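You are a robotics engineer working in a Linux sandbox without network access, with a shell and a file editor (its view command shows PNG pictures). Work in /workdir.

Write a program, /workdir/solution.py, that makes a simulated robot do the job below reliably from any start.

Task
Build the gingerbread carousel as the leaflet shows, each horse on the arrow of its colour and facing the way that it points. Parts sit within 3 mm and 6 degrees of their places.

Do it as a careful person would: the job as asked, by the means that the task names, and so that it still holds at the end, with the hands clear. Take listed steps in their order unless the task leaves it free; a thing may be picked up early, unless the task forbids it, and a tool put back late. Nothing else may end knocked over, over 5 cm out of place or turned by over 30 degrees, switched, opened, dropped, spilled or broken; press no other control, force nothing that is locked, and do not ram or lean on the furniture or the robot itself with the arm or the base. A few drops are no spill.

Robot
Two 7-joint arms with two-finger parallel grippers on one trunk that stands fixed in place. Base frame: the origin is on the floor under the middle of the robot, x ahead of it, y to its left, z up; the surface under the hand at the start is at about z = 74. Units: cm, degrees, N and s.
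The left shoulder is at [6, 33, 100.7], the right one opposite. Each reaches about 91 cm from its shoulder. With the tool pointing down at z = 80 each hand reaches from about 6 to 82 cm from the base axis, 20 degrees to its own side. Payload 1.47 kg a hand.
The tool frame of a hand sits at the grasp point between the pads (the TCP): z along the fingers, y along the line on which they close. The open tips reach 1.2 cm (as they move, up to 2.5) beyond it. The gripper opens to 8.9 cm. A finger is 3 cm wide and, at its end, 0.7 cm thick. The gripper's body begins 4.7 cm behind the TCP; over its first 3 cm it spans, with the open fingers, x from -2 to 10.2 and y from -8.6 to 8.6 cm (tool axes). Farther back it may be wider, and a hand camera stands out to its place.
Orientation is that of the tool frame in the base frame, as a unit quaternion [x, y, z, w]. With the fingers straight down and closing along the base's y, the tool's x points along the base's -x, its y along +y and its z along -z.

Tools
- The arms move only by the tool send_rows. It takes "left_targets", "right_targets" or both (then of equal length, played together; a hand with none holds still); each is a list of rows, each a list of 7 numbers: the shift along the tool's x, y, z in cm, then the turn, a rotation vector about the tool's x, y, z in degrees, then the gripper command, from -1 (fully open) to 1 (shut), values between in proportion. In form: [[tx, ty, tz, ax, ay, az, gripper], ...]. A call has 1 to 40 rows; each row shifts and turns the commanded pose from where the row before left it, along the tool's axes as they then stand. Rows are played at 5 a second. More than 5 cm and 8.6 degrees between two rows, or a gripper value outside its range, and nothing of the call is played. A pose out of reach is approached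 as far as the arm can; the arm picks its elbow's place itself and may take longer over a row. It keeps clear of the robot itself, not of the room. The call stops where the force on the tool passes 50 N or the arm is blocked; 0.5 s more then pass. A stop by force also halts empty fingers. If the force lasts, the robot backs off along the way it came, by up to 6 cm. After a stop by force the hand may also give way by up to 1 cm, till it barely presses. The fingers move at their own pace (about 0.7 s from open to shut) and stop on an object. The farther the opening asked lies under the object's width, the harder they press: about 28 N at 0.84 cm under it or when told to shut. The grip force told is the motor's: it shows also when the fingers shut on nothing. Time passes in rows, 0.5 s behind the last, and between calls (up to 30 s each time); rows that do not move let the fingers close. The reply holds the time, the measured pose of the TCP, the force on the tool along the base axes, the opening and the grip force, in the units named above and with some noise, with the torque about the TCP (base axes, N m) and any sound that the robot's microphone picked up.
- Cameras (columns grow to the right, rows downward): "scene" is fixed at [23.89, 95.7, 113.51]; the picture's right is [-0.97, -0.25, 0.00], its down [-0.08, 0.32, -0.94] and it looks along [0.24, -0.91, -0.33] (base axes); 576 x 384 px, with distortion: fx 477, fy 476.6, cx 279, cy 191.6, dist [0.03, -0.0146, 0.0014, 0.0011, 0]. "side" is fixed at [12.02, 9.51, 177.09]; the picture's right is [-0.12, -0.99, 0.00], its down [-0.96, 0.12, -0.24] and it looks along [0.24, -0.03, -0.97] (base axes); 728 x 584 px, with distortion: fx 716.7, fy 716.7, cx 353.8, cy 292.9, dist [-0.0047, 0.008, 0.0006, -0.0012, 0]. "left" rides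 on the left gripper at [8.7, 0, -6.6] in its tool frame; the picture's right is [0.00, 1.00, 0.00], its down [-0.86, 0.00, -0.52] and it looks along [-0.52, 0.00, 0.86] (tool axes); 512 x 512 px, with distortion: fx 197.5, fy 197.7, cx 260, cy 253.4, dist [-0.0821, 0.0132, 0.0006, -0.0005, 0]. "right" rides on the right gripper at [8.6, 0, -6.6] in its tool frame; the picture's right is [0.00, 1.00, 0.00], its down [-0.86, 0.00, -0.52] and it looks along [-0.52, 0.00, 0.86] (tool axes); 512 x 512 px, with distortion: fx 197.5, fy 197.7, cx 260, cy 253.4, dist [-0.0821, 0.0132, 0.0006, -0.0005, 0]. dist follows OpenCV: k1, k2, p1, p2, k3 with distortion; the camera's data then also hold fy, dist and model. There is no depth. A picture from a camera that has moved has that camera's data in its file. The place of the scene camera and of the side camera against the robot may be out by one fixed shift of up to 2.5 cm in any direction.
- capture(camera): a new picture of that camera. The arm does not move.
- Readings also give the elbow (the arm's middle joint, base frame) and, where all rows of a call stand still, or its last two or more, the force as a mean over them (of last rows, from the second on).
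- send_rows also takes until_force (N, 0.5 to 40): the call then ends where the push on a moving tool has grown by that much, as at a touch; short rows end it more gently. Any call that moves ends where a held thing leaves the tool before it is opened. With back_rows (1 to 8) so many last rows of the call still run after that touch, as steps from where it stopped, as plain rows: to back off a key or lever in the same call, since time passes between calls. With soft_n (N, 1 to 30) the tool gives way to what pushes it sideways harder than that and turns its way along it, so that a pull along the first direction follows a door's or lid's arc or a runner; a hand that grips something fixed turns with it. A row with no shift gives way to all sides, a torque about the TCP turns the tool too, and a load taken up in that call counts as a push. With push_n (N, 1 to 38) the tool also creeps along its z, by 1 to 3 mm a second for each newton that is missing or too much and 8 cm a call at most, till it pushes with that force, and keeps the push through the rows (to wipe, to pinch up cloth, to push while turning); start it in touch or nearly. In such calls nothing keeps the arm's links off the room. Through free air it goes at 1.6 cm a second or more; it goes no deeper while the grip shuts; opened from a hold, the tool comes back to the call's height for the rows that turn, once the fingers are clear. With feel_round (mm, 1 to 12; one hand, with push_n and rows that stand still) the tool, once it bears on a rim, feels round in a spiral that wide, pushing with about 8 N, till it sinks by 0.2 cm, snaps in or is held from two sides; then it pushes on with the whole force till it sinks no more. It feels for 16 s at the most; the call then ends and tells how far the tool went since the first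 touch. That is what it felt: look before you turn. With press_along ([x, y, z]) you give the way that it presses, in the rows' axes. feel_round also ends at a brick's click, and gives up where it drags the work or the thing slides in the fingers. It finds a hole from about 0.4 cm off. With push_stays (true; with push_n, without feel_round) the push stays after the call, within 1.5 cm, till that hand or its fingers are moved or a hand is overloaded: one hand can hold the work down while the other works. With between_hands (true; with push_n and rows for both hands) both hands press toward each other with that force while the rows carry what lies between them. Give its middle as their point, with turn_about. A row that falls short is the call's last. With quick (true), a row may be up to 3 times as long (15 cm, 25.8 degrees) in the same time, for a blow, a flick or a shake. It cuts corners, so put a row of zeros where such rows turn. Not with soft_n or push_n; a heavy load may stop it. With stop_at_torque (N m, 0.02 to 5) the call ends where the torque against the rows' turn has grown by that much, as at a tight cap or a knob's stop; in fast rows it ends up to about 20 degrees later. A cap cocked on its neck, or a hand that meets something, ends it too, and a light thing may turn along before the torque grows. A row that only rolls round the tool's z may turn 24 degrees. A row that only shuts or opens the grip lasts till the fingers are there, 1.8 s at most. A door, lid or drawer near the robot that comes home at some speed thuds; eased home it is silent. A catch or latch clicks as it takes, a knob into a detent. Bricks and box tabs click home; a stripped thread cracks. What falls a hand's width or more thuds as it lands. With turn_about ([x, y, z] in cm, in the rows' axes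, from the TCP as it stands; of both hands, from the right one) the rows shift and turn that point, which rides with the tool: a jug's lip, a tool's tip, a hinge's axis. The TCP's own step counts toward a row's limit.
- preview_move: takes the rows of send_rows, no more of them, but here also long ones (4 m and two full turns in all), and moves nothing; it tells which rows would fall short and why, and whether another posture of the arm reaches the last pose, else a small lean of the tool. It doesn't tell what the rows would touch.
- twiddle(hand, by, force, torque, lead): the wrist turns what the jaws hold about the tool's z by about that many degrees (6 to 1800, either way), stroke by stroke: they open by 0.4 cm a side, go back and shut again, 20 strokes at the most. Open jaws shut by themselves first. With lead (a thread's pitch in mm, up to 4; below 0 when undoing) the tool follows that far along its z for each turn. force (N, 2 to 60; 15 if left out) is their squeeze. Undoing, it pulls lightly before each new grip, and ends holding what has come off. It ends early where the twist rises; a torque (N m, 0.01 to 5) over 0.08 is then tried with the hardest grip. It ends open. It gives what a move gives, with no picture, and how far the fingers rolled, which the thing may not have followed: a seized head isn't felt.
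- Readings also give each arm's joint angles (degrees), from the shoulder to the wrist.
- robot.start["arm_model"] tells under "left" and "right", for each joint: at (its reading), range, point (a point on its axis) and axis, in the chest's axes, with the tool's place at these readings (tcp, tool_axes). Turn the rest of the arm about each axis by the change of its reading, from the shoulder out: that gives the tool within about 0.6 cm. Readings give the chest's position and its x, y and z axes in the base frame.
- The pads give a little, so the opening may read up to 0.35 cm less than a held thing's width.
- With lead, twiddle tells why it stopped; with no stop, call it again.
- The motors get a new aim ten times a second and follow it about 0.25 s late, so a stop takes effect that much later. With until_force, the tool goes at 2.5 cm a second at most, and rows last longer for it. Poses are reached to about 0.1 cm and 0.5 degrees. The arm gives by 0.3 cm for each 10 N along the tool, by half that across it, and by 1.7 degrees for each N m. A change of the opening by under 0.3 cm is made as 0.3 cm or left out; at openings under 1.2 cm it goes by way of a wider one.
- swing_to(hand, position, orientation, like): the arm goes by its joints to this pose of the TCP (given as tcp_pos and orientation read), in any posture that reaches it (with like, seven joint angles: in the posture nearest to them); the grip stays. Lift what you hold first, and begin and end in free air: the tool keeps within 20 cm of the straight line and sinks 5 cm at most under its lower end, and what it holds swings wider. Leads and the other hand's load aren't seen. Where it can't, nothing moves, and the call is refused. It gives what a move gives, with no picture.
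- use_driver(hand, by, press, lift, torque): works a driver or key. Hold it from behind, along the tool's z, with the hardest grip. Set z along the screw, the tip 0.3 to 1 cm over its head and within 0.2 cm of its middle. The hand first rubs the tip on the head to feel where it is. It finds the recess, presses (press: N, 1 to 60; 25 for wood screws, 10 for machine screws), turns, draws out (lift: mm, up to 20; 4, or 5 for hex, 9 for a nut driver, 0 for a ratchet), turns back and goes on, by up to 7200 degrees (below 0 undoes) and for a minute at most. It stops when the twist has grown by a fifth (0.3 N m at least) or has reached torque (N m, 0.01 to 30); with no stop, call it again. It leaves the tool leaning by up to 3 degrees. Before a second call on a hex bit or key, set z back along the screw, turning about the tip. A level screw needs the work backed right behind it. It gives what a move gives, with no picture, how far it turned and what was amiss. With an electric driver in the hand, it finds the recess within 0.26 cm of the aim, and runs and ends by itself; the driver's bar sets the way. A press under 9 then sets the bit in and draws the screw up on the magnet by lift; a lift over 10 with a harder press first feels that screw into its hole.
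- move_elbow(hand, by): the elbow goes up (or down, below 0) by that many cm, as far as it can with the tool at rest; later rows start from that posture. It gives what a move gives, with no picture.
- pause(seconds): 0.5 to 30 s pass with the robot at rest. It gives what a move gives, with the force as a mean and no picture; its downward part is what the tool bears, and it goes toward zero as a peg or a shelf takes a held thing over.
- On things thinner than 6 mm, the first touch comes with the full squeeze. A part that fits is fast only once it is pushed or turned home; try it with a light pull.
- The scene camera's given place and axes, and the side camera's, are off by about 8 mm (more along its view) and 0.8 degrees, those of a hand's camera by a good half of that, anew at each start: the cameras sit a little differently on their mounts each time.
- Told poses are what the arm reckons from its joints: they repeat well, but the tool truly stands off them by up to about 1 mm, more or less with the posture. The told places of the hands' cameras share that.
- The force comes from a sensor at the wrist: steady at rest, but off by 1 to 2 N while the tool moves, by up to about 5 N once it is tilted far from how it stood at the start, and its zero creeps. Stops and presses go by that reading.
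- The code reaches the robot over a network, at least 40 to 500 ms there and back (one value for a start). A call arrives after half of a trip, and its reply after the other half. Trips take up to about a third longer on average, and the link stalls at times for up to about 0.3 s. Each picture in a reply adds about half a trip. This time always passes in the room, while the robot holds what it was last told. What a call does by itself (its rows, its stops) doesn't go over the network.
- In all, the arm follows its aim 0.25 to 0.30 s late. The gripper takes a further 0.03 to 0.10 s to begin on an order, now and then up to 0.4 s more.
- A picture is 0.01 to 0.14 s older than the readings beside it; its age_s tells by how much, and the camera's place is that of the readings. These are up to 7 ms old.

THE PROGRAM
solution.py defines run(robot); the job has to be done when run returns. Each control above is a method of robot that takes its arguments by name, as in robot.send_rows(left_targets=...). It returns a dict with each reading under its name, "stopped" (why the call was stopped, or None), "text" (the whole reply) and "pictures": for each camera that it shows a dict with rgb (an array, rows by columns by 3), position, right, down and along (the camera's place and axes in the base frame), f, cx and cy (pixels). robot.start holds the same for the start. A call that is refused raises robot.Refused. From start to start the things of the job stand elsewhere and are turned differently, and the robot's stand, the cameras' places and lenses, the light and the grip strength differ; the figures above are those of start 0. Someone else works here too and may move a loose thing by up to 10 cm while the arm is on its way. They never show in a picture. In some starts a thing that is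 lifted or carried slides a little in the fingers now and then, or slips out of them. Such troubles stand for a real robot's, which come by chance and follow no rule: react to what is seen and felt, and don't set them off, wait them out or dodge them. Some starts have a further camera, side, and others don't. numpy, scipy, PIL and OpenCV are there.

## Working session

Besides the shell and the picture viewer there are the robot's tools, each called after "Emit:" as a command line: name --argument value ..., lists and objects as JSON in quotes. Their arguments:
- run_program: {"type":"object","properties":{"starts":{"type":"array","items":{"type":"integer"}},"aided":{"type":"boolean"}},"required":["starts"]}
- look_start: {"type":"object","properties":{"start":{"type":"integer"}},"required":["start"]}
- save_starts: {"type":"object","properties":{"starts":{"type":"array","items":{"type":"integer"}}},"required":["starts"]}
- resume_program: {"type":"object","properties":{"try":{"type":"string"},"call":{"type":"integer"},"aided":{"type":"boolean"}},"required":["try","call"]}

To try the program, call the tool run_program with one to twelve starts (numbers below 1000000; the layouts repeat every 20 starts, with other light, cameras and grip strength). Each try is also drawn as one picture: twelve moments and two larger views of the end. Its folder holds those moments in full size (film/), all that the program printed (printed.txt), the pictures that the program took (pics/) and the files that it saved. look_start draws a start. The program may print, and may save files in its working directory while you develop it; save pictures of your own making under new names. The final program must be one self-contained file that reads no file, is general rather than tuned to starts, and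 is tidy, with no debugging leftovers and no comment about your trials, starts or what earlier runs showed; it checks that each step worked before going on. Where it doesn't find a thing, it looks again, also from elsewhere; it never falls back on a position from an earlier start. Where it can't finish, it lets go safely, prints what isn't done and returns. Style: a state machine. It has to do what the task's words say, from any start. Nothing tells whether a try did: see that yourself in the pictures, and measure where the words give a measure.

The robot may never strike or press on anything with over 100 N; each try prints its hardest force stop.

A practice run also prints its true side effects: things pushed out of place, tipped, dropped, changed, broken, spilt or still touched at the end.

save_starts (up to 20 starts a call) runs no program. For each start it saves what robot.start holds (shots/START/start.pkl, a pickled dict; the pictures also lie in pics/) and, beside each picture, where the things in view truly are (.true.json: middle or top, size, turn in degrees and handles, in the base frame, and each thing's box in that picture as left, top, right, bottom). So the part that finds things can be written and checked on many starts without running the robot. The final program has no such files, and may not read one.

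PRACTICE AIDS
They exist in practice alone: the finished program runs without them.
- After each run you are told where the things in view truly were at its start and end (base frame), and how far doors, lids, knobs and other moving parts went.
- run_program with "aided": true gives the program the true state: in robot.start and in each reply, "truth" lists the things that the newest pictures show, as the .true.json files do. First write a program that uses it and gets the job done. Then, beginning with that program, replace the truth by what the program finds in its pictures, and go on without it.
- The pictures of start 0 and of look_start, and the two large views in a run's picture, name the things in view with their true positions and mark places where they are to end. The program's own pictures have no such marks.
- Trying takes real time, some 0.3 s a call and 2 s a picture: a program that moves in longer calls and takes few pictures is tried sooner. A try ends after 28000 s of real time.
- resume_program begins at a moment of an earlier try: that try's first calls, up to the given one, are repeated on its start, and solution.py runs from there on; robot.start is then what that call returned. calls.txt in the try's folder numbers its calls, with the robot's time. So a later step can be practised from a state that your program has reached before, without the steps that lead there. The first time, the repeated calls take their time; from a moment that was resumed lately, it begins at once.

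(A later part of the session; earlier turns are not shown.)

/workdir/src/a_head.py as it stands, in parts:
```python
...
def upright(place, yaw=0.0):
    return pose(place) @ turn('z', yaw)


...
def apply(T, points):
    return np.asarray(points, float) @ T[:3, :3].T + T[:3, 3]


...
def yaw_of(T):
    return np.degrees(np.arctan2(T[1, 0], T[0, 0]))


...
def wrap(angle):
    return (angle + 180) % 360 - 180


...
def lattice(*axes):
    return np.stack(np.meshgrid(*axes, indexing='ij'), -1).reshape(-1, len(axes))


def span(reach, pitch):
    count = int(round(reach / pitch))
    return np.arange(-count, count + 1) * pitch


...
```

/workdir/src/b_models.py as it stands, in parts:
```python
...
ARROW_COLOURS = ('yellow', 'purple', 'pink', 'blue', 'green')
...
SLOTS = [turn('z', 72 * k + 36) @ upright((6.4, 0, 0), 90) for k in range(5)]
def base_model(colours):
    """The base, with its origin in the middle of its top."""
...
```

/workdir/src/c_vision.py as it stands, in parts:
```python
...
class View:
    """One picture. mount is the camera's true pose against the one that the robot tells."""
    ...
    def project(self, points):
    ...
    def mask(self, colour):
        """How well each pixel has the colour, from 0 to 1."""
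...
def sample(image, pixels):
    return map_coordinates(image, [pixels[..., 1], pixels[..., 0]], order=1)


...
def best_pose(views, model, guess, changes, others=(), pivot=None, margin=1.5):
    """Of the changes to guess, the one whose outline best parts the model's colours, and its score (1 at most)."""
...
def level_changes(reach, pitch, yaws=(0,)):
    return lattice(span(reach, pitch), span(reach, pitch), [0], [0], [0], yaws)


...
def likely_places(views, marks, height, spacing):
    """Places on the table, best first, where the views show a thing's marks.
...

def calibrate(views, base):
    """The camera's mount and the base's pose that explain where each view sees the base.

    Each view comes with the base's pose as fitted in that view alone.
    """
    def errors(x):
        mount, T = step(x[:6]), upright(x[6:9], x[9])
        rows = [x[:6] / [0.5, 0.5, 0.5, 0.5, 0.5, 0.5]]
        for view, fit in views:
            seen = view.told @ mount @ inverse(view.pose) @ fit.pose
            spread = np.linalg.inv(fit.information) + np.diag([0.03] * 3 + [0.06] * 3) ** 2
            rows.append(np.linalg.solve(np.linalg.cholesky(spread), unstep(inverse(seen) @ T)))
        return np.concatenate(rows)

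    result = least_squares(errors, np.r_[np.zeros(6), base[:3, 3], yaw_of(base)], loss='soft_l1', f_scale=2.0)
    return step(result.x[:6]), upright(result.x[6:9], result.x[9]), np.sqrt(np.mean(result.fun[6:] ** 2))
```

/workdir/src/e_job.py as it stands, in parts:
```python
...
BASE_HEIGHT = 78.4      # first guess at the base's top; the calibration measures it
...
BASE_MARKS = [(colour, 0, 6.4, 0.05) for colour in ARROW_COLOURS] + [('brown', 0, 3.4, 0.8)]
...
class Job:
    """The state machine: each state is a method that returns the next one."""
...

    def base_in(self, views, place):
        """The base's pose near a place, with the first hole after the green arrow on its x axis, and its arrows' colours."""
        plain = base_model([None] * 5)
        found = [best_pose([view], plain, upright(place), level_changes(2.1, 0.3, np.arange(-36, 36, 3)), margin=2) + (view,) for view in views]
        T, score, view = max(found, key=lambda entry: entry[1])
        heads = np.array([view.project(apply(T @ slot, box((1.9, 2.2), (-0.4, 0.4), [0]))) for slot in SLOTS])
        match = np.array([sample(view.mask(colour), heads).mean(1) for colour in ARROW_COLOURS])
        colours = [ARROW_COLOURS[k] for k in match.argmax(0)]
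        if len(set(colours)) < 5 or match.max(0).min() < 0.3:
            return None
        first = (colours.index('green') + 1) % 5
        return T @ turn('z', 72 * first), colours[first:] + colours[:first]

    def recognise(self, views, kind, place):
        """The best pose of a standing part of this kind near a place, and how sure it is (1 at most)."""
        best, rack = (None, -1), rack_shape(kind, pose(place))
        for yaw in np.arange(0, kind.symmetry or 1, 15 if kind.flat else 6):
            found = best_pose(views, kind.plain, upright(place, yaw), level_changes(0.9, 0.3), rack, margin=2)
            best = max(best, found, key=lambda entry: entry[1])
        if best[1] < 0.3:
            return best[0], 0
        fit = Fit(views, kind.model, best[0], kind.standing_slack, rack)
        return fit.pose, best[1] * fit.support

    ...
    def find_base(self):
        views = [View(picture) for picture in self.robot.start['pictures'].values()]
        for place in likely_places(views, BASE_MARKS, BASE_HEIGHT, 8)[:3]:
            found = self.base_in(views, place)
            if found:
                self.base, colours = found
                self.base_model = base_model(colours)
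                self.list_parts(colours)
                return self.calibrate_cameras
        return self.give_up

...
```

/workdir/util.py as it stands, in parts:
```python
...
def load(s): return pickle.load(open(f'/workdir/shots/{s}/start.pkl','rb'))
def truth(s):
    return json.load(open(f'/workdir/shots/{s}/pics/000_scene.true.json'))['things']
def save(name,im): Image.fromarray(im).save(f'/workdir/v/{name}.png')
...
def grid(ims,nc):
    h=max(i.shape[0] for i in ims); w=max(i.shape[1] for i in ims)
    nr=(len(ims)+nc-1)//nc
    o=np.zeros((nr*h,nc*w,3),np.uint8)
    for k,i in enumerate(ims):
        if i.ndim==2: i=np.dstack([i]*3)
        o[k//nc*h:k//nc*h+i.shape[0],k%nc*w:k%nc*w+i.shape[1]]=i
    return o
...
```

```bash
cd /workdir; cat > t2.py <<'E'
from lib import *
ims=[]
for s in (2,8):
    st=load(s); t=truth(s)[0]; print(s,t['centre'],list(st['pictures']))
    V=[View(p) for p in st['pictures'].values()]
    print(likely_places(V,BASE_MARKS,BASE_HEIGHT,8)[:4])
    for v in V:
        print([best_pose([v],base_model([None]*5),upright(np.array(t['centre'])+[0,0,1.5]),level_changes(2.1,.3,np.arange(-36,36,3)),margin=2)[1]])
    ims+=[v.rgb.clip(0,255).astype(np.uint8) for v in V[:3]]
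save('o',grid(ims,3))
E
python t2.py
```

```text
2 [48.6, 12.7, 76.9] ['scene', 'right', 'left', 'side']
[array([48.8, 12. , 78.4]), array([38. ,  7.2, 78.4]), array([38. , 16. , 78.4]), array([50.8,  4. , 78.4])]
[0.07123304996354159]
[0.1363640899696122]
[0.1719222717822112]
[0.17931708532491422]
8 [43.4, 2.8, 76.9] ['scene', 'right', 'left', 'side']
[array([43.2,  2.4, 78.4]), array([32.8,  6.8, 78.4]), array([32.8, -3.2, 78.4]), array([54.4,  2.8, 78.4])]
[0.02812498232141128]
[0.0443967552894211]
[0.2078245233621938]
[0.28199654753370335]
```

View /workdir/v/o.png

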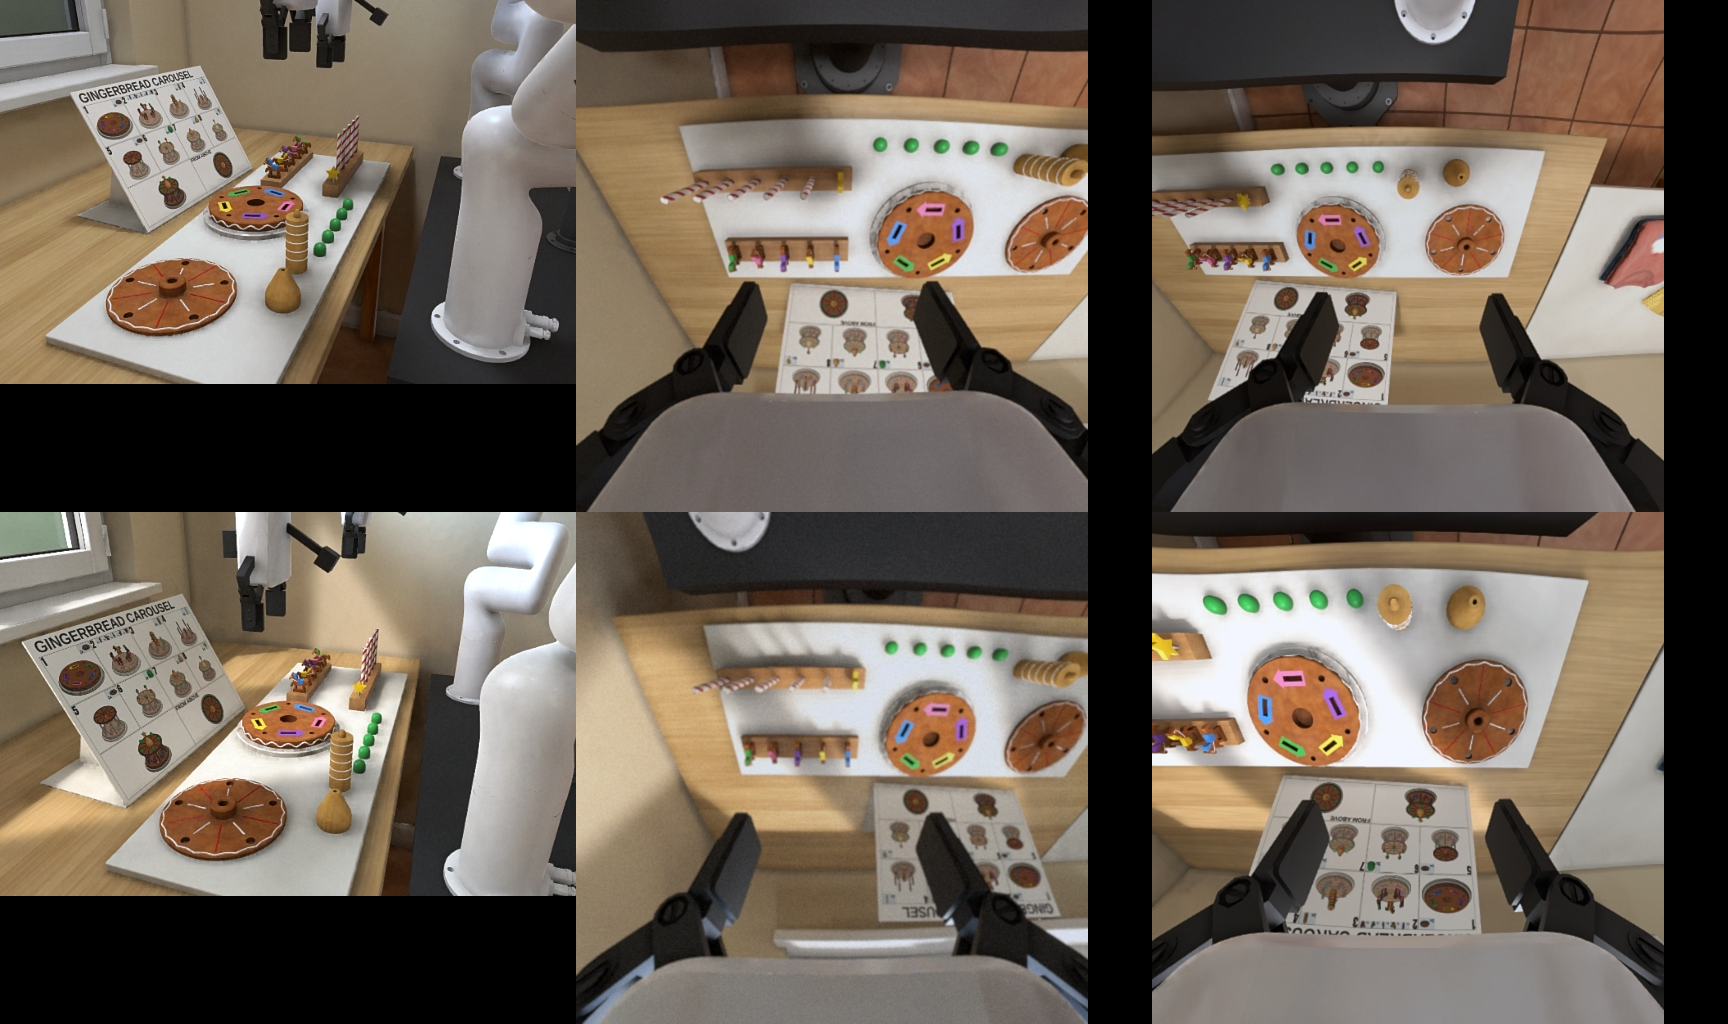

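```bash
cd /workdir; python - <<'E'
s=open('src/e_job.py').read()
a=s.index('    def base_in('); b=s.index('    def recognise(')
s=s[:a]+s[b:]
s=s.replace('''        for place in likely_places(views, BASE_MARKS, BASE_HEIGHT, 8)[:3]:
            found = self.base_in(views, place)
            if found:
                self.base, colours = found
''','''        for place in likely_places(views, BASE_MARKS, BASE_HEIGHT, 8)[:3]:
            misfit, base, colours = min((arrow_ring(view, place) for view in views), key=lambda entry: entry[0])
            if misfit < 0.8:
                self.base = base
''')
open('src/e_job.py','w').write(s)
s=open('src/c_vision.py').read()
s=s.replace('''def calibrate(''','''def arrow_ring(view, place):
    """How far (cm) the arrows round a place are from an even ring, the base's pose, and their colours in order.

    The base's x axis runs through the first hole after the green arrow.
    """
    ground = lattice(span(10, 0.2), span(10, 0.2), [0])
    ground = place + ground[np.linalg.norm(ground, axis=1) < 10]
    weights = np.array([sample(view.mask(colour), view.project(ground)) > 0.7 for colour in ARROW_COLOURS])
    if weights.sum(1).min() < 40:
        return np.inf, None, None
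    spots = np.array([np.median(ground[weight], axis=0) for weight in weights])
    centre = spots.mean(0)
    angles = np.degrees(np.arctan2(*(spots - centre).T[1::-1]))
    order = np.argsort((angles - angles[ARROW_COLOURS.index('green')] - 1) % 360)
    offsets = angles[order] - 72 * np.arange(5) - 42
    base = upright(centre, offsets[0] + wrap(offsets - offsets[0]).mean())
    misses = [np.linalg.norm(apply(base @ slot, (0.7, 0, 0)) - spot) for slot, spot in zip(SLOTS, spots[order])]
    return np.mean(misses), base, [ARROW_COLOURS[k] for k in order]


def calibrate(''')
open('src/c_vision.py','w').write(s)
E
cat > t.py <<'E'
from lib import *
class Fake:
    def __init__(s,st): s.start=st
for s in range(20):
    t0=time.time(); j=Job(Fake(load(s))); n=j.find_base(); t=truth(s)[0]
    V=[View(p) for p in j.robot.start['pictures'].values()]
    print(s,n.__name__,None if j.base is None else (j.base[:3,3]-t['centre'],round(yaw_of(j.base),1)),round(time.time()-t0,1),[round(arrow_ring(v,j.base[:3,3])[0],2) for v in V],[p.kind.name[0] for p in j.parts[:5]])
E
python t.py | sed 's/np.float64//g'
```

```text
0 calibrate_cameras (array([-0.16,  0.08,  1.5 ]), (-2.0)) 1.0 [(0.25), (0.28), (0.15), (0.19)] ['y', 'p', 'p', 'b', 'g']
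1 calibrate_cameras (array([-1.84,  0.66,  1.5 ]), (-2.5)) 1.1 [(0.33), (0.31), (0.37), (0.52)] ['y', 'p', 'p', 'b', 'g']
2 calibrate_cameras (array([ 0.  , -0.24,  1.5 ]), (-2.9)) 1.1 [inf, (0.26), (0.19), inf] ['y', 'p', 'p', 'b', 'g']
3 calibrate_cameras (array([1.22, 0.9 , 1.5 ]), (-1.7)) 1.1 [inf, (0.22), (0.19), (0.19)] ['y', 'p', 'p', 'b', 'g']
4 calibrate_cameras (array([0.58, 0.26, 1.5 ]), (-1.6)) 1.1 [(0.41), (0.39), (0.27), (0.73)] ['y', 'p', 'p', 'b', 'g']
5 calibrate_cameras (array([0.34, 0.44, 1.5 ]), (-3.3)) 1.1 [(0.17), (0.24), (0.44), (0.38)] ['y', 'p', 'p', 'b', 'g']
6 calibrate_cameras (array([0.42, 0.24, 1.5 ]), (-1.8)) 1.1 [inf, (0.22), (0.17), (0.23)] ['y', 'p', 'p', 'b', 'g']
7 calibrate_cameras (array([-0.02, -0.04,  1.5 ]), (-0.9)) 1.2 [(0.3), (0.25), (0.13), (0.16)] ['y', 'p', 'p', 'b', 'g']
8 calibrate_cameras (array([-0.12,  0.6 ,  1.5 ]), (-4.3)) 1.1 [(0.36), (0.17), (0.24), (0.5)] ['y', 'p', 'p', 'b', 'g']
9 calibrate_cameras (array([ 1.  , -0.12,  1.5 ]), (-0.9)) 1.0 [(0.28), (0.18), (0.2), (0.22)] ['y', 'p', 'p', 'b', 'g']
10 calibrate_cameras (array([-0.1, -1.1,  1.5]), (-1.4)) 1.0 [inf, (0.23), (0.19), (0.27)] ['y', 'p', 'p', 'b', 'g']
11 calibrate_cameras (array([0.72, 1.06, 1.5 ]), (-1.9)) 1.0 [(0.27), (0.27), (0.33), (0.24)] ['y', 'p', 'p', 'b', 'g']
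12 calibrate_cameras (array([0.56, 0.02, 1.5 ]), (-0.9)) 1.0 [(0.47), (0.17), (0.24), (0.3)] ['y', 'p', 'p', 'b', 'g']
13 calibrate_cameras (array([-0.3 ,  0.14,  1.5 ]), (-2.0)) 1.0 [inf, (0.2), (0.2), (0.26)] ['y', 'p', 'p', 'b', 'g']
14 calibrate_cameras (array([-0.36, -0.06,  1.5 ]), (-2.9)) 1.1 [inf, (0.25), (0.16), (0.22)] ['y', 'p', 'p', 'b', 'g']
15 calibrate_cameras (array([0.42, 0.18, 1.5 ]), (0.1)) 1.0 [(0.29), (0.22), (0.22), (0.23)] ['y', 'p', 'p', 'b', 'g']
16 calibrate_cameras (array([0.66, 0.3 , 1.5 ]), (-0.9)) 1.0 [(0.23), (0.28), (0.2), (0.17)] ['y', 'p', 'p', 'b', 'g']
17 calibrate_cameras (array([-0.02, -0.18,  1.5 ]), (-0.7)) 1.0 [(0.36), (0.29), (0.13), (0.23)] ['y', 'p', 'p', 'b', 'g']
18 calibrate_cameras (array([0.16, 0.92, 1.5 ]), (-2.2)) 1.0 [inf, (0.18), (0.16), (0.37)] ['y', 'p', 'p', 'b', 'g']
19 calibrate_cameras (array([0.12, 0.18, 1.5 ]), (-1.3)) 1.0 [(0.48), (0.17), (0.18), (0.22)] ['y', 'p', 'p', 'b', 'g']
```

```bash
cd /workdir; sed -i 's/72 \* np.arange(5) - 42/72 * np.arange(5) - 40/; s/apply(base @ slot, (0.7, 0, 0))/apply(base @ slot, (0.45, 0, 0))/' src/c_vision.py; cat > mk.sh <<'E'
cd /workdir; cat src/*.py dev.py devrun.py > solution.py; python -c "import ast;ast.parse(open('solution.py').read())"; python -m pyflakes solution.py 2>/dev/null | head
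E
sh mk.sh
```

```text
(no output)
```

Emit:
run_program --starts '[0]'

```text
start 0: the program ran to its end; ended at 284 s after 139 calls; force stops 0; side effects: horse blue broken; horse yellow broken; picture: runs/010_start0/film.png
truly, at the start (base frame, cm): gingerbread base middle [48.2, 13.0, 76.9], turned -90.0 degrees; pink gingerbread horse middle [51.2, -20.2, 79.0], turned 180.0 degrees; blue gingerbread horse middle [51.2, -4.6, 79.0], turned 0.0 degrees; green gingerbread horse middle [51.2, -25.4, 79.0], turned 0.0 degrees; yellow gingerbread horse middle [51.2, -9.8, 79.0], turned 180.0 degrees; purple gingerbread horse middle [51.2, -15.0, 79.0], turned 0.0 degrees; wafer column middle [33.7, 29.5, 80.8], turned -90.0 degrees; candy stick middle [36.7, -8.6, 82.6], turned -90.0 degrees; gumdrop middle [31.5, 23.4, 76.5], turned -90.0 degrees; candy stick middle [36.7, -13.2, 82.6], turned -90.0 degrees; gumdrop middle [31.5, 18.2, 76.5], turned -90.0 degrees; candy stick middle [36.7, -17.8, 82.6], turned -90.0 degrees; gumdrop middle [31.5, 13.0, 76.5], turned -90.0 degrees; candy stick middle [36.7, -22.4, 82.6], turned -90.0 degrees; gumdrop middle [31.5, 7.8, 76.5], turned -90.0 degrees; candy stick middle [36.7, -27.0, 82.6], turned -90.0 degrees
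truly, at the end (base frame, cm): gingerbread base middle [48.2, 13.0, 76.9], turned -90.0 degrees; pink gingerbread horse middle [41.8, 13.0, 79.8], turned -90.0 degrees; blue gingerbread horse middle [-775.0, 425.0, -5997.0], turned 0.0 degrees; green gingerbread horse middle [51.2, -25.4, 79.0], turned 0.0 degrees; yellow gingerbread horse middle [-775.0, 625.0, -5997.0], turned -179.0 degrees; purple gingerbread horse middle [46.2, 19.1, 79.8], turned -162.0 degrees; wafer column middle [33.7, 29.5, 80.8], turned -90.0 degrees; candy stick middle [36.7, -8.6, 82.6], turned -90.0 degrees; gumdrop middle [31.5, 23.4, 76.5], turned -90.0 degrees; candy stick middle [36.7, -13.2, 82.6], turned -90.0 degrees; gumdrop middle [31.5, 18.2, 76.5], turned -90.0 degrees; candy stick middle [36.7, -17.8, 82.6], turned -90.0 degrees; gumdrop middle [31.5, 13.0, 76.5], turned -90.0 degrees; candy stick middle [36.7, -22.4, 82.6], turned -90.0 degrees; gumdrop middle [31.5, 7.8, 76.5], turned -90.0 degrees; candy stick middle [36.7, -27.0, 82.6], turned -90.0 degrees
Not done: blue horse, green horse, column, stick, stick, stick, stick, stick, roof, gumdrop, gumdrop, gumdrop, gumdrop, gumdrop, cone, star
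real 463 s
```

```bash
cd /workdir; cut -c1-230 runs/010_start0/trace.txt
```

```text
== find_base -> calibrate_cameras cpu 1.0 
#1 t5.8 [calibrate_cameras] swing_to left 0  [35.01, 55.07, 108.38] F[0.3, 0.0, 0.2] o8.88 g0.0  
#2 t12.2 [calibrate_cameras] swing_to right 0  [43.44, 10.44, 98.43] F[0.0, 0.2, 0.2] o8.88 g0.0  
   fit base sup 0.96 n 580 [-0.02   0.118 -0.22   0.034 -0.19   0.034] at [48.52  13.447 78.18 ] yaw 0.0
#4 t17.1 [calibrate_cameras] swing_to right 0  [42.46, -0.94, 99.01] F[-0.1, 0.0, 0.1] o8.88 g0.0  
   fit base sup 0.97 n 508 [ 0.058 -0.106 -0.006  0.268 -0.087 -0.062] at [47.848 13.474 78.394] yaw -0.1
#6 t22.0 [calibrate_cameras] swing_to right 0  [36.0, -0.09, 99.69] F[-0.3, 0.1, -0.3] o8.88 g0.1  
   fit base sup 0.97 n 542 [ 0.109  0.093 -0.255 -0.094  0.088  0.05 ] at [47.649 12.923 78.145] yaw 0.0
#8 t25.2 [calibrate_cameras] swing_to right 0  [34.66, 6.27, 99.05] F[-0.2, 0.1, 0.1] o8.88 g0.0  
   fit base sup 0.96 n 512 [ 0.225 -0.166 -0.368  0.179  0.214  0.067] at [48.015 12.414 78.032] yaw 0.1
#10 t29.3 [calibrate_cameras] swing_to right 0  [44.62, 6.34, 97.41] F[0.0, 0.0, 0.1] o8.88 g0.0  
   fit base sup 0.96 n 590 [ 0.174  0.024 -0.194 -0.154  0.293 -0.005] at [48.464 12.354 78.206] yaw -0.0
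#12 t32.9 [calibrate_cameras] swing_to right 0  [38.11, 7.88, 102.66] F[0.3, -0.1, 0.0] o8.88 g0.1  
   fit base sup 0.95 n 452 [ 0.093  0.098  0.029 -0.316  0.181 -0.118] at [48.883 12.678 78.429] yaw -0.1
#14 t39.1 [calibrate_cameras] swing_to right 0  [35.21, -5.17, 102.49] F[-0.1, 0.1, -0.2] o8.88 g0.1  
#16 t41.7 [calibrate_cameras] swing_to right 0  [47.2, -16.93, 102.46] F[-0.1, 0.2, -0.2] o8.88 g0.1  
#18 t43.8 [calibrate_cameras] swing_to right 0  [34.89, -29.03, 108.52] F[-0.1, -0.3, 0.0] o8.88 g0.0  
#19 t47.9 [calibrate_cameras] swing_to left 0  [42.97, 13.59, 98.5] F[0.5, -0.2, 0.1] o8.88 g0.1  
   fit base sup 0.97 n 587 [ 0.054 -0.239 -0.481  0.379  0.154 -0.028] at [48.047 13.15  78.009] yaw -0.1
#21 t52.5 [calibrate_cameras] swing_to left 0  [37.79, 23.8, 99.1] F[-0.2, -0.4, -0.6] o8.88 g0.2  
   fit base sup 0.96 n 510 [ 0.063 -0.399 -0.515  0.242  0.111 -0.062] at [48.055 12.99  77.975] yaw -0.1
#23 t55.4 [calibrate_cameras] swing_to left 0  [32.08, 20.53, 99.78] F[0.2, 0.2, -0.3] o8.88 g0.1  
   fit base sup 0.97 n 538 [ 0.152 -0.006 -0.504  0.116  0.417 -0.047] at [48.144 13.133 77.986] yaw -0.1
#25 t58.3 [calibrate_cameras] swing_to left 0  [33.22, 14.11, 99.05] F[0.3, 0.2, -0.2] o8.88 g0.1  
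   fit base sup 0.95 n 509 [ 0.282  0.043 -0.446  0.262  0.069  0.017] at [48.274 13.182 78.045] yaw -0.0
#27 t62.4 [calibrate_cameras] swing_to left 0  [42.52, 17.82, 97.51] F[0.2, -0.3, 0.0] o8.88 g0.1  
   fit base sup 0.95 n 588 [ 0.321 -0.064 -0.531  0.186  0.141 -0.031] at [48.064 13.075 77.96 ] yaw -0.1
#29 t65.8 [calibrate_cameras] swing_to left 0  [37.03, 13.92, 102.84] F[0.1, -0.1, -0.3] o8.88 g0.0  
   fit base sup 0.95 n 457 [ 0.428 -0.019 -0.482  0.298  0.358 -0.072] at [48.171 13.12  78.008] yaw -0.1
#31 t71.2 [calibrate_cameras] swing_to left 0  [35.04, 31.18, 102.32] F[0.4, -0.1, 0.3] o8.88 g0.0  
#33 t73.3 [calibrate_cameras] swing_to left 0  [47.04, 43.24, 102.34] F[0.6, -0.1, 0.4] o8.88 g0.2  
   fit roof sup 0.77 n 1745 [-0.23   0.066 -0.126  0.     0.     0.157] at [48.67  42.866 75.365] yaw 0.2
   fit horse sup 0.25 n 174 [ 0.157  0.021  0.001  0.     0.    -0.18 ] at [36.943 -4.021 76.091] yaw 179.8
   fit horse sup 0.69 n 104 [-0.021 -0.075  0.012  0.     0.     0.037] at [51.221 -9.925 76.103] yaw -180.0
   fit horse sup 0.77 n 105 [ 0.008  0.066  0.016  0.     0.    -0.459] at [ 51.208 -15.134  76.106] yaw -0.5
   fit horse sup 0.81 n 110 [-0.015 -0.035  0.012  0.     0.     0.114] at [ 51.215 -20.365  76.103] yaw -179.9
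   fit horse sup 0.78 n 111 [ 0.016  0.099  0.014  0.     0.    -0.106] at [51.216 -4.701 76.105] yaw -0.1
   fit horse sup 0.70 n 121 [-0.002  0.003  0.011  0.     0.     0.082] at [ 51.198 -25.597  76.101] yaw 0.1
   fit horse sup 0.23 n 41 [ 0.264  0.125 -0.001  0.     0.    -0.205] at [66.362 23.935 76.09 ] yaw 134.8
   fit cone sup 0.86 n 174 [0.025 0.017 0.004 0.    0.    0.   ] at [32.525 38.817 75.495] yaw 0.0
   fit column sup 0.77 n 517 [0.045 0.098 0.061 0.    0.    0.   ] at [33.745 29.298 75.551] yaw 0.0
   fit column sup 0.15 n 461 [ 0.1   -0.081 -0.003  0.     0.     0.   ] at [33.6   38.619 75.488] yaw 0.0
   fit column sup 0.07 n 198 [ 0.069 -0.008  0.     0.     0.     0.   ] at [61.169  1.092 75.491] yaw 0.0
   fit column sup 0.09 n 191 [-0.05  0.   -0.    0.    0.    0.  ] at [60.75  2.6  75.49] yaw 0.0
   fit star sup 0.68 n 107 [-0.026 -0.085  0.012  0.     0.    -0.043] at [36.774 -4.085 76.902] yaw -0.0
   fit gumdrop sup 0.91 n 74 [-0.03   0.012  0.016  0.     0.     0.   ] at [31.57  12.812 75.506] yaw 0.0
   fit gumdrop sup 0.95 n 75 [-0.042  0.013  0.014  0.     0.     0.   ] at [31.558 18.013 75.505] yaw 0.0
   fit gumdrop sup 0.93 n 74 [ 0.235 -0.     0.01   0.     0.     0.   ] at [31.535 23.2   75.5  ] yaw 0.0
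   fit gumdrop sup 0.93 n 75 [-0.015  0.073  0.013  0.     0.     0.   ] at [31.585  7.673 75.504] yaw 0.0
   fit gumdrop sup 0.95 n 75 [-0.04   0.103  0.011  0.     0.     0.   ] at [31.56   2.503 75.501] yaw 0.0
   fit gumdrop sup 0.26 n 27 [ 0.069  0.119 -0.     0.     0.     0.   ] at [67.869 25.219 75.49 ] yaw 0.0
   fit stick sup 0.64 n 95 [-0.048 -0.068 -0.002  0.     0.     0.   ] at [ 36.752 -13.268  76.889] yaw 0.0
   fit stick sup 0.69 n 101 [-0.283  0.11   0.003  0.     0.     0.   ] at [36.817 -8.69  76.893] yaw 0.0
   fit stick sup 0.60 n 102 [-0.054  0.031 -0.001  0.     0.     0.   ] at [ 36.746 -17.869  76.889] yaw 0.0
   fit stick sup 0.67 n 106 [-0.084 -0.09  -0.001  0.     0.     0.   ] at [ 36.716 -22.49   76.889] yaw 0.0
   fit stick sup 0.57 n 107 [0.186 0.001 0.002 0.    0.    0.   ] at [ 36.686 -27.099  76.892] yaw 0.0
   fit stick sup 0.28 n 51 [-0.007 -0.471 -0.002  0.     0.     0.   ] at [64.093 -0.171 76.889] yaw 0.0
== calibrate_cameras -> choose cpu 29.9 [('yellow horse', ([3.0, -22.8], -180)), ('purple horse', ([3.0, -28.0], 0)), ('pink horse', ([3.0, -33.3], -180)), ('blue horse', ([3.0, -17.6], 0)), ('green horse', ([3.0, -38.5], 0)), ('c
== choose -> approach cpu 0.0 yellow horse left 0 306
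#35 t90.8 [approach yellow horse] swing_to left 0  [51.08, -9.52, 95.92] F[0.2, 0.0, 0.0] o8.88 g0.0  
   fit horse sup 0.80 n 66 [ 0.072 -0.013  0.002  0.     0.     0.361] at [51.299 -9.912 76.105] yaw -179.6
#37 t94.0 [approach yellow horse] send_rows left 5  [51.16, -9.64, 85.69] F[0.1, 0.1, 0.5] o1.96 g0.1  
   fit horse sup 0.77 n 101 [-0.054  0.052  0.005  0.     0.    -0.052] at [51.203 -9.965 76.109] yaw -179.7
== approach yellow horse -> take cpu 0.5 
#39 t95.9 [take yellow horse] send_rows left 2  [51.08, -9.72, 85.0] F[-0.1, -0.2, 0.4] o1.96 g0.1  
#40 t98.1 [take yellow horse] send_rows left 7 {'until_force': 4} [51.02, -9.72, 81.46] F[0.3, -0.3, 0.0] o1.96 g0.2  
#41 t99.5 [take yellow horse] send_rows left 1  [51.01, -9.71, 81.45] F[0.1, -0.3, 0.0] o1.03 g22.4  ['heard: crash']
== take yellow horse -> carry cpu 0.0 
#42 t104.0 [carry yellow horse] send_rows left 18  [53.26, 16.85, 88.91] F[0.2, -0.5, 0.4] o1.03 g17.3  
#43 t105.9 [carry yellow horse] send_rows left 5 {'until_force': 3} [53.26, 16.89, 86.78] F[-0.1, -0.1, -0.2] o1.03 g16.9  
== carry yellow horse -> line_up cpu 0.0 
   fit horse sup 0.30 n 78 [-0.1    0.003 -0.019  0.162 -0.128  0.094] at [53.372 16.717 81.459] yaw 125.8
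   fit base sup 0.97 n 773 [ 0.004 -0.092  0.08   0.     0.     0.158] at [48.246 12.796 78.57 ] yaw 0.1
== line_up yellow horse -> insert cpu 0.4 
#45 t108.5 [insert yellow horse] send_rows left 5  [53.27, 16.71, 84.84] F[0.6, 0.0, 0.2] o1.03 g17.0  
#46 t112.9 [insert yellow horse] send_rows left 18 {'until_force': 2.5} [53.31, 16.75, 82.16] F[0.1, -0.3, 0.0] o1.03 g17.3  
== insert yellow horse -> release cpu 0.0 miss [ 0.014  0.005 -1.731]
#47 t114.1 [release yellow horse] send_rows left 1  [53.31, 16.75, 82.17] F[0.0, -0.2, 0.3] o2.04 g0.1  
#48 t115.7 [release yellow horse] send_rows left 4  [53.29, 16.76, 86.6] F[0.1, 0.0, 0.1] o2.04 g0.0  
== release yellow horse -> check cpu 0.0 
   fit horse sup 0.23 n 100 [-0.007  0.055 -0.115 -0.797 -0.404 -2.52 ] at [53.376 16.529 76.855] yaw 123.6
== check yellow horse -> choose cpu 0.2 
== choose yellow horse -> approach cpu 0.0 purple horse left 180 18
#50 t118.0 [approach purple horse] send_rows left 4  [53.3, 16.78, 95.95] F[0.5, -0.1, 0.3] o2.04 g0.1  
#51 t121.2 [approach purple horse] swing_to left 0  [51.01, -14.87, 95.93] F[0.4, -0.1, 0.2] o2.04 g0.0  
   fit horse sup 0.85 n 68 [-0.042  0.05   0.001  0.     0.    -0.144] at [ 51.317 -15.084  76.107] yaw -0.6
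#53 t123.8 [approach purple horse] send_rows left 5  [51.15, -14.81, 85.64] F[0.3, -0.3, 0.8] o2.04 g0.1  
   fit horse sup 0.80 n 101 [ 0.023 -0.022  0.005  0.     0.    -0.365] at [ 51.339 -15.107  76.112] yaw -1.0
== approach purple horse -> take cpu 0.5 
#55 t125.7 [take purple horse] send_rows left 2  [51.16, -14.82, 85.08] F[0.0, -0.2, 0.4] o2.04 g0.0  
#56 t127.9 [take purple horse] send_rows left 7 {'until_force': 4} [51.14, -14.84, 81.52] F[0.4, -0.3, 0.4] o2.04 g0.0  
#57 t129.1 [take purple horse] send_rows left 1  [51.13, -14.85, 81.54] F[0.4, -0.4, 0.4] o0.89 g4.5  
== take purple horse -> carry cpu 0.0 
#58 t136.3 [carry purple horse] send_rows left 32  [46.09, 19.21, 89.74] F[0.2, -0.4, 0.0] o0.89 g4.6  
#59 t138.4 [carry purple horse] send_rows left 6 {'until_force': 3} [46.08, 19.16, 87.05] F[0.6, -0.5, 0.2] o0.89 g4.8  
== carry purple horse -> line_up cpu 0.0 
   fit horse sup 0.61 n 78 [-0.081 -0.011 -0.034  0.019  0.147 -0.008] at [46.165 18.883 81.657] yaw -162.2
   fit base sup 0.95 n 690 [ 0.038  0.025 -0.01   0.     0.     0.023] at [48.284 12.821 78.56 ] yaw 0.1
== line_up purple horse -> insert cpu 0.4 
#61 t141.0 [insert purple horse] send_rows left 5  [46.22, 19.18, 84.83] F[0.5, -0.3, 0.7] o0.89 g5.1  
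#62 t143.5 [insert purple horse] send_rows left 17 {'until_force': 2.5} [46.18, 19.13, 83.79] F[0.2, -0.6, 0.4] o0.89 g4.1 stopped in row 9 (left hand): the force on the tool changed by as much as was asked; the commanded pose now
#63 t145.2 [insert purple horse] send_rows left 4  [46.17, 19.16, 84.8] F[0.2, -0.6, 0.0] o0.89 g4.3  
#64 t147.5 [insert purple horse] send_rows left 17 {'until_force': 2.5} [46.31, 19.21, 83.86] F[0.1, -0.1, 0.1] o0.89 g4.3 stopped in row 8 (left hand): the force on the tool changed by as much as was asked; the commanded pose now
#65 t149.0 [insert purple horse] send_rows left 3  [46.34, 19.21, 84.96] F[0.8, -0.4, 0.1] o0.89 g4.0  
#66 t151.5 [insert purple horse] send_rows left 18 {'until_force': 2.5} [46.27, 19.27, 83.81] F[0.2, 0.0, 0.5] o0.89 g4.8 stopped in row 9 (left hand): the force on the tool changed by as much as was asked; the commanded pose now 
#67 t152.9 [insert purple horse] send_rows left 3  [46.26, 19.29, 84.87] F[0.8, -0.3, 0.3] o0.89 g4.3  
#68 t155.9 [insert purple horse] send_rows left 18 {'until_force': 2.5} [46.19, 19.27, 83.72] F[0.4, -0.9, 0.3] o0.89 g4.7 stopped in row 11 (left hand): the force on the tool changed by as much as was asked; the commanded pose no
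#69 t157.5 [insert purple horse] send_rows left 4  [46.15, 19.31, 84.82] F[0.3, -0.4, -0.1] o0.89 g4.7  
#70 t161.9 [insert purple horse] send_rows left 17 {'until_force': 2.5} [46.09, 19.16, 82.34] F[1.1, -0.1, 0.6] o0.89 g4.5 stopped in row 17 (left hand): the force on the tool changed by as much as was asked; the commanded pose no
== insert purple horse -> release cpu 0.0 miss [-0.116 -0.033 -1.614]
#71 t163.1 [release purple horse] send_rows left 1  [46.09, 19.17, 82.34] F[0.9, -0.1, 0.0] o2.04 g0.1  
#72 t164.8 [release purple horse] send_rows left 4  [46.04, 19.21, 86.79] F[0.5, -0.2, 0.0] o2.04 g0.2  
== release purple horse -> check cpu 0.0 
   fit horse sup 0.79 n 101 [-0.012 -0.013  0.228  0.296 -0.463  0.595] at [46.3   18.919 77.188] yaw -161.3
== check purple horse -> choose cpu 0.2 
#74 t167.0 [choose purple horse] send_rows left 4  [46.03, 19.2, 96.04] F[0.7, -0.4, 0.3] o2.04 g0.0  
#75 t169.7 [choose purple horse] swing_to left 0  [34.81, 55.11, 108.43] F[0.4, -0.6, -0.1] o2.04 g0.1  
== choose purple horse -> approach cpu 0.0 pink horse right 0 90
#76 t172.3 [approach pink horse] swing_to right 0  [51.2, -20.42, 96.03] F[-0.1, -0.4, -0.1] o8.88 g0.1  
   fit horse sup 0.91 n 66 [ 0.039  0.076  0.     0.     0.    -0.166] at [ 51.176 -20.291  76.103] yaw 179.9
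#78 t175.6 [approach pink horse] send_rows right 5  [51.24, -20.26, 85.82] F[-0.4, -0.4, 0.4] o1.96 g0.0  
   fit horse sup 0.84 n 98 [-0.078  0.006  0.006  0.     0.    -0.311] at [ 51.105 -20.298  76.109] yaw 179.6
== approach pink horse -> take cpu 0.5 
#80 t177.5 [take pink horse] send_rows right 2  [51.13, -20.29, 85.16] F[-0.3, -0.3, 0.0] o1.96 g0.0  
#81 t179.7 [take pink horse] send_rows right 7 {'until_force': 4} [51.14, -20.3, 81.66] F[-0.4, -0.3, 0.2] o1.96 g0.0  
#82 t180.9 [take pink horse] send_rows right 1  [51.15, -20.28, 81.69] F[-0.4, -0.4, 0.2] o0.89 g19.4  
== take pink horse -> carry cpu 0.0 
#83 t185.8 [carry pink horse] send_rows right 20  [41.95, 12.82, 89.85] F[-0.1, -0.2, 0.1] o0.89 g19.6  
#84 t187.8 [carry pink horse] send_rows right 6 {'until_force': 3} [41.88, 12.85, 87.21] F[0.3, 0.4, 0.3] o0.89 g19.9  
== carry pink horse -> line_up cpu 0.0 
   fit horse sup 0.72 n 79 [-0.117  0.011 -0.046  0.055  0.113  0.108] at [41.895 12.689 81.675] yaw -90.1
   fit base sup 0.91 n 641 [-0.057  0.063 -0.006  0.     0.    -0.23 ] at [48.227 12.884 78.554] yaw -0.1
== line_up pink horse -> insert cpu 0.4 
#86 t190.4 [insert pink horse] send_rows right 5  [41.81, 13.0, 84.91] F[-0.3, -0.5, 0.0] o0.89 g20.1  
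#87 t192.9 [insert pink horse] send_rows right 17 {'until_force': 2.5} [41.81, 13.07, 83.97] F[-0.1, -0.9, -0.1] o0.89 g19.7 stopped in row 9 (right hand): the force on the tool changed by as much as was asked; the commanded pose 
#88 t194.4 [insert pink horse] send_rows right 3  [41.81, 13.1, 85.04] F[-0.1, -0.5, -0.2] o0.89 g19.5  
#89 t196.8 [insert pink horse] send_rows right 18 {'until_force': 2.5} [41.96, 13.04, 84.06] F[-0.4, -0.3, 0.8] o0.89 g19.2 stopped in row 8 (right hand): the force on the tool changed by as much as was asked; the commanded pose n
#90 t198.3 [insert pink horse] send_rows right 3  [42.02, 13.03, 84.99] F[-0.2, -0.4, -0.3] o0.89 g19.3  
#91 t200.8 [insert pink horse] send_rows right 18 {'until_force': 2.5} [41.86, 13.11, 84.02] F[-0.1, -0.4, -0.2] o0.89 g19.3 stopped in row 9 (right hand): the force on the tool changed by as much as was asked; the commanded pose 
#92 t202.3 [insert pink horse] send_rows right 3  [41.84, 13.11, 85.02] F[-0.3, -0.3, 0.0] o0.89 g19.2  
#93 t204.8 [insert pink horse] send_rows right 18 {'until_force': 2.5} [41.7, 13.21, 84.06] F[-0.8, -0.9, 1.5] o0.89 g19.3 stopped in row 9 (right hand): the force on the tool changed by as much as was asked; the commanded pose no
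#94 t206.2 [insert pink horse] send_rows right 3  [41.71, 13.16, 85.01] F[-0.2, -0.3, 0.0] o0.89 g19.8  
#95 t208.7 [insert pink horse] send_rows right 18 {'until_force': 2.5} [41.72, 13.11, 84.0] F[-0.1, -0.5, -0.1] o0.89 g19.1 stopped in row 9 (right hand): the force on the tool changed by as much as was asked; the commanded pose n
#96 t210.2 [insert pink horse] send_rows right 3  [41.7, 13.12, 85.08] F[-0.2, -0.5, -0.4] o0.89 g19.0  
#97 t214.7 [insert pink horse] send_rows right 18 {'until_force': 2.5} [41.79, 12.91, 82.48] F[-0.5, -0.6, 0.7] o0.89 g19.4 stopped in row 18 (right hand): the force on the tool changed by as much as was asked; the commanded pose 
== insert pink horse -> release cpu 0.1 miss [-0.022 -0.147 -1.609]
#98 t216.0 [release pink horse] send_rows right 1  [41.8, 12.92, 82.48] F[0.0, -0.3, -0.1] o1.99 g0.0  
#99 t217.6 [release pink horse] send_rows right 4  [41.75, 12.9, 86.84] F[-0.2, -0.2, -0.2] o1.99 g0.0  
== release pink horse -> check cpu 0.0 
   fit horse sup 0.81 n 101 [-0.024 -0.003  0.16   0.01  -0.703 -0.259] at [41.824 12.92  77.115] yaw -90.4
== check pink horse -> choose cpu 0.2 
== choose pink horse -> approach cpu 0.0 blue horse right -0 -18
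#101 t219.8 [approach blue horse] send_rows right 4  [41.69, 12.87, 95.93] F[-0.4, 0.1, -0.1] o1.99 g0.0  
#102 t222.2 [approach blue horse] swing_to right 0  [51.23, -4.71, 96.12] F[-0.2, -0.1, -0.1] o1.99 g0.1  
   fit horse sup 0.77 n 52 [-0.203  0.007  0.     0.     0.    -0.103] at [51.163 -4.694 76.105] yaw -0.2
#104 t224.7 [approach blue horse] send_rows right 5  [51.17, -4.68, 85.87] F[-0.2, -0.3, 0.2] o1.99 g0.1  
   fit horse sup 0.78 n 79 [-0.08   0.014  0.002  0.     0.    -2.82 ] at [51.083 -4.684 76.108] yaw -0.0
== approach blue horse -> take cpu 0.5 
#106 t226.5 [take blue horse] send_rows right 2  [51.15, -4.75, 85.14] F[-0.3, -0.4, 0.3] o1.99 g0.0  
#107 t228.8 [take blue horse] send_rows right 7 {'until_force': 4} [51.13, -4.73, 81.58] F[-0.2, 0.0, 0.0] o1.99 g0.0  
#108 t230.7 [take blue horse] send_rows right 1  [51.14, -4.72, 81.61] F[-0.2, 0.0, 0.2] o1.76 g27.9  ['heard: crash']
#109 t231.9 [take blue horse] send_rows right 1  [51.14, -4.72, 81.61] F[-0.1, -0.2, 0.1] o1.99 g0.1  
#110 t233.8 [take blue horse] send_rows right 5  [51.11, -4.71, 96.1] F[-0.2, 0.0, 0.0] o1.99 g0.1  
== take blue horse -> choose cpu 0.0 
== choose blue horse -> approach cpu 0.0 blue horse right -0 -18
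#111 t234.8 [approach blue horse] swing_to right 0  [51.13, -4.7, 96.09] F[-0.3, -0.2, -0.2] o1.99 g0.0  
   fit horse sup 0.28 n 50 [-0.021 -0.141 -0.     0.     0.     0.731] at [50.926 -4.976 76.108] yaw 6.7
== approach blue horse -> choose cpu 0.2 
== choose blue horse -> search cpu 0.0 blue horse right -0 -18
#113 t237.2 [search blue horse] swing_to right 0  [35.24, -5.11, 102.54] F[-0.1, -0.4, -0.2] o1.99 g0.1  
#115 t239.8 [search blue horse] swing_to right 0  [47.28, -17.05, 102.5] F[-0.2, -0.2, -0.1] o1.99 g0.1  
#117 t243.0 [search blue horse] swing_to right 0  [35.05, -29.12, 108.51] F[-0.2, -0.3, -0.1] o1.99 g0.0  
#118 t245.0 [search blue horse] swing_to left 0  [35.04, 31.16, 102.41] F[0.4, -0.3, 0.1] o2.04 g0.1  
#120 t247.8 [search blue horse] swing_to left 0  [47.04, 43.12, 102.41] F[0.2, -0.2, -0.1] o2.04 g0.0  
#122 t252.2 [search blue horse] swing_to left 0  [35.07, 31.12, 102.39] F[0.5, -0.6, 0.6] o2.04 g0.0  
#124 t255.1 [search blue horse] swing_to left 0  [47.04, 43.1, 102.39] F[0.4, -0.6, 0.2] o2.04 g0.0  
#126 t259.6 [search blue horse] swing_to left 0  [34.83, 55.21, 108.42] F[0.5, -0.7, 0.1] o2.04 g0.0  
#127 t261.7 [search blue horse] swing_to right 0  [35.29, -5.04, 102.55] F[0.0, -0.9, 0.1] o1.99 g0.1  
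#129 t264.3 [search blue horse] swing_to right 0  [47.2, -17.0, 102.56] F[0.1, -0.2, -0.2] o1.99 g0.0  
#131 t270.9 [search blue horse] swing_to right 0  [35.18, -5.09, 102.52] F[-0.2, -0.4, -0.3] o1.99 g0.1  
#133 t273.5 [search blue horse] swing_to right 0  [47.23, -17.01, 102.57] F[-0.2, -0.4, -0.2] o1.99 g0.1  
#135 t278.2 [search blue horse] swing_to right 0  [35.04, -29.11, 108.56] F[0.0, -0.2, 0.0] o1.99 g0.0  
#136 t280.2 [search blue horse] swing_to left 0  [35.06, 31.1, 102.42] F[0.4, -0.1, 0.2] o2.04 g0.1  
#138 t283.1 [search blue horse] swing_to left 0  [47.0, 43.07, 102.47] F[0.2, -0.2, 0.0] o2.04 g0.1  
== search blue horse -> give_up cpu 2.3 [('blue horse', None), ('green horse', ([3.0, -38.5], 0)), ('column', ([-14.5, 16.4], 0)), ('stick', ([-11.4, -21.6], 0)), ('stick', ([-11.4, -26.2], 0)), ('stick', ([-11.4, -30.8], 0)), ('s
== give_up blue horse -> None cpu 0.0 
```

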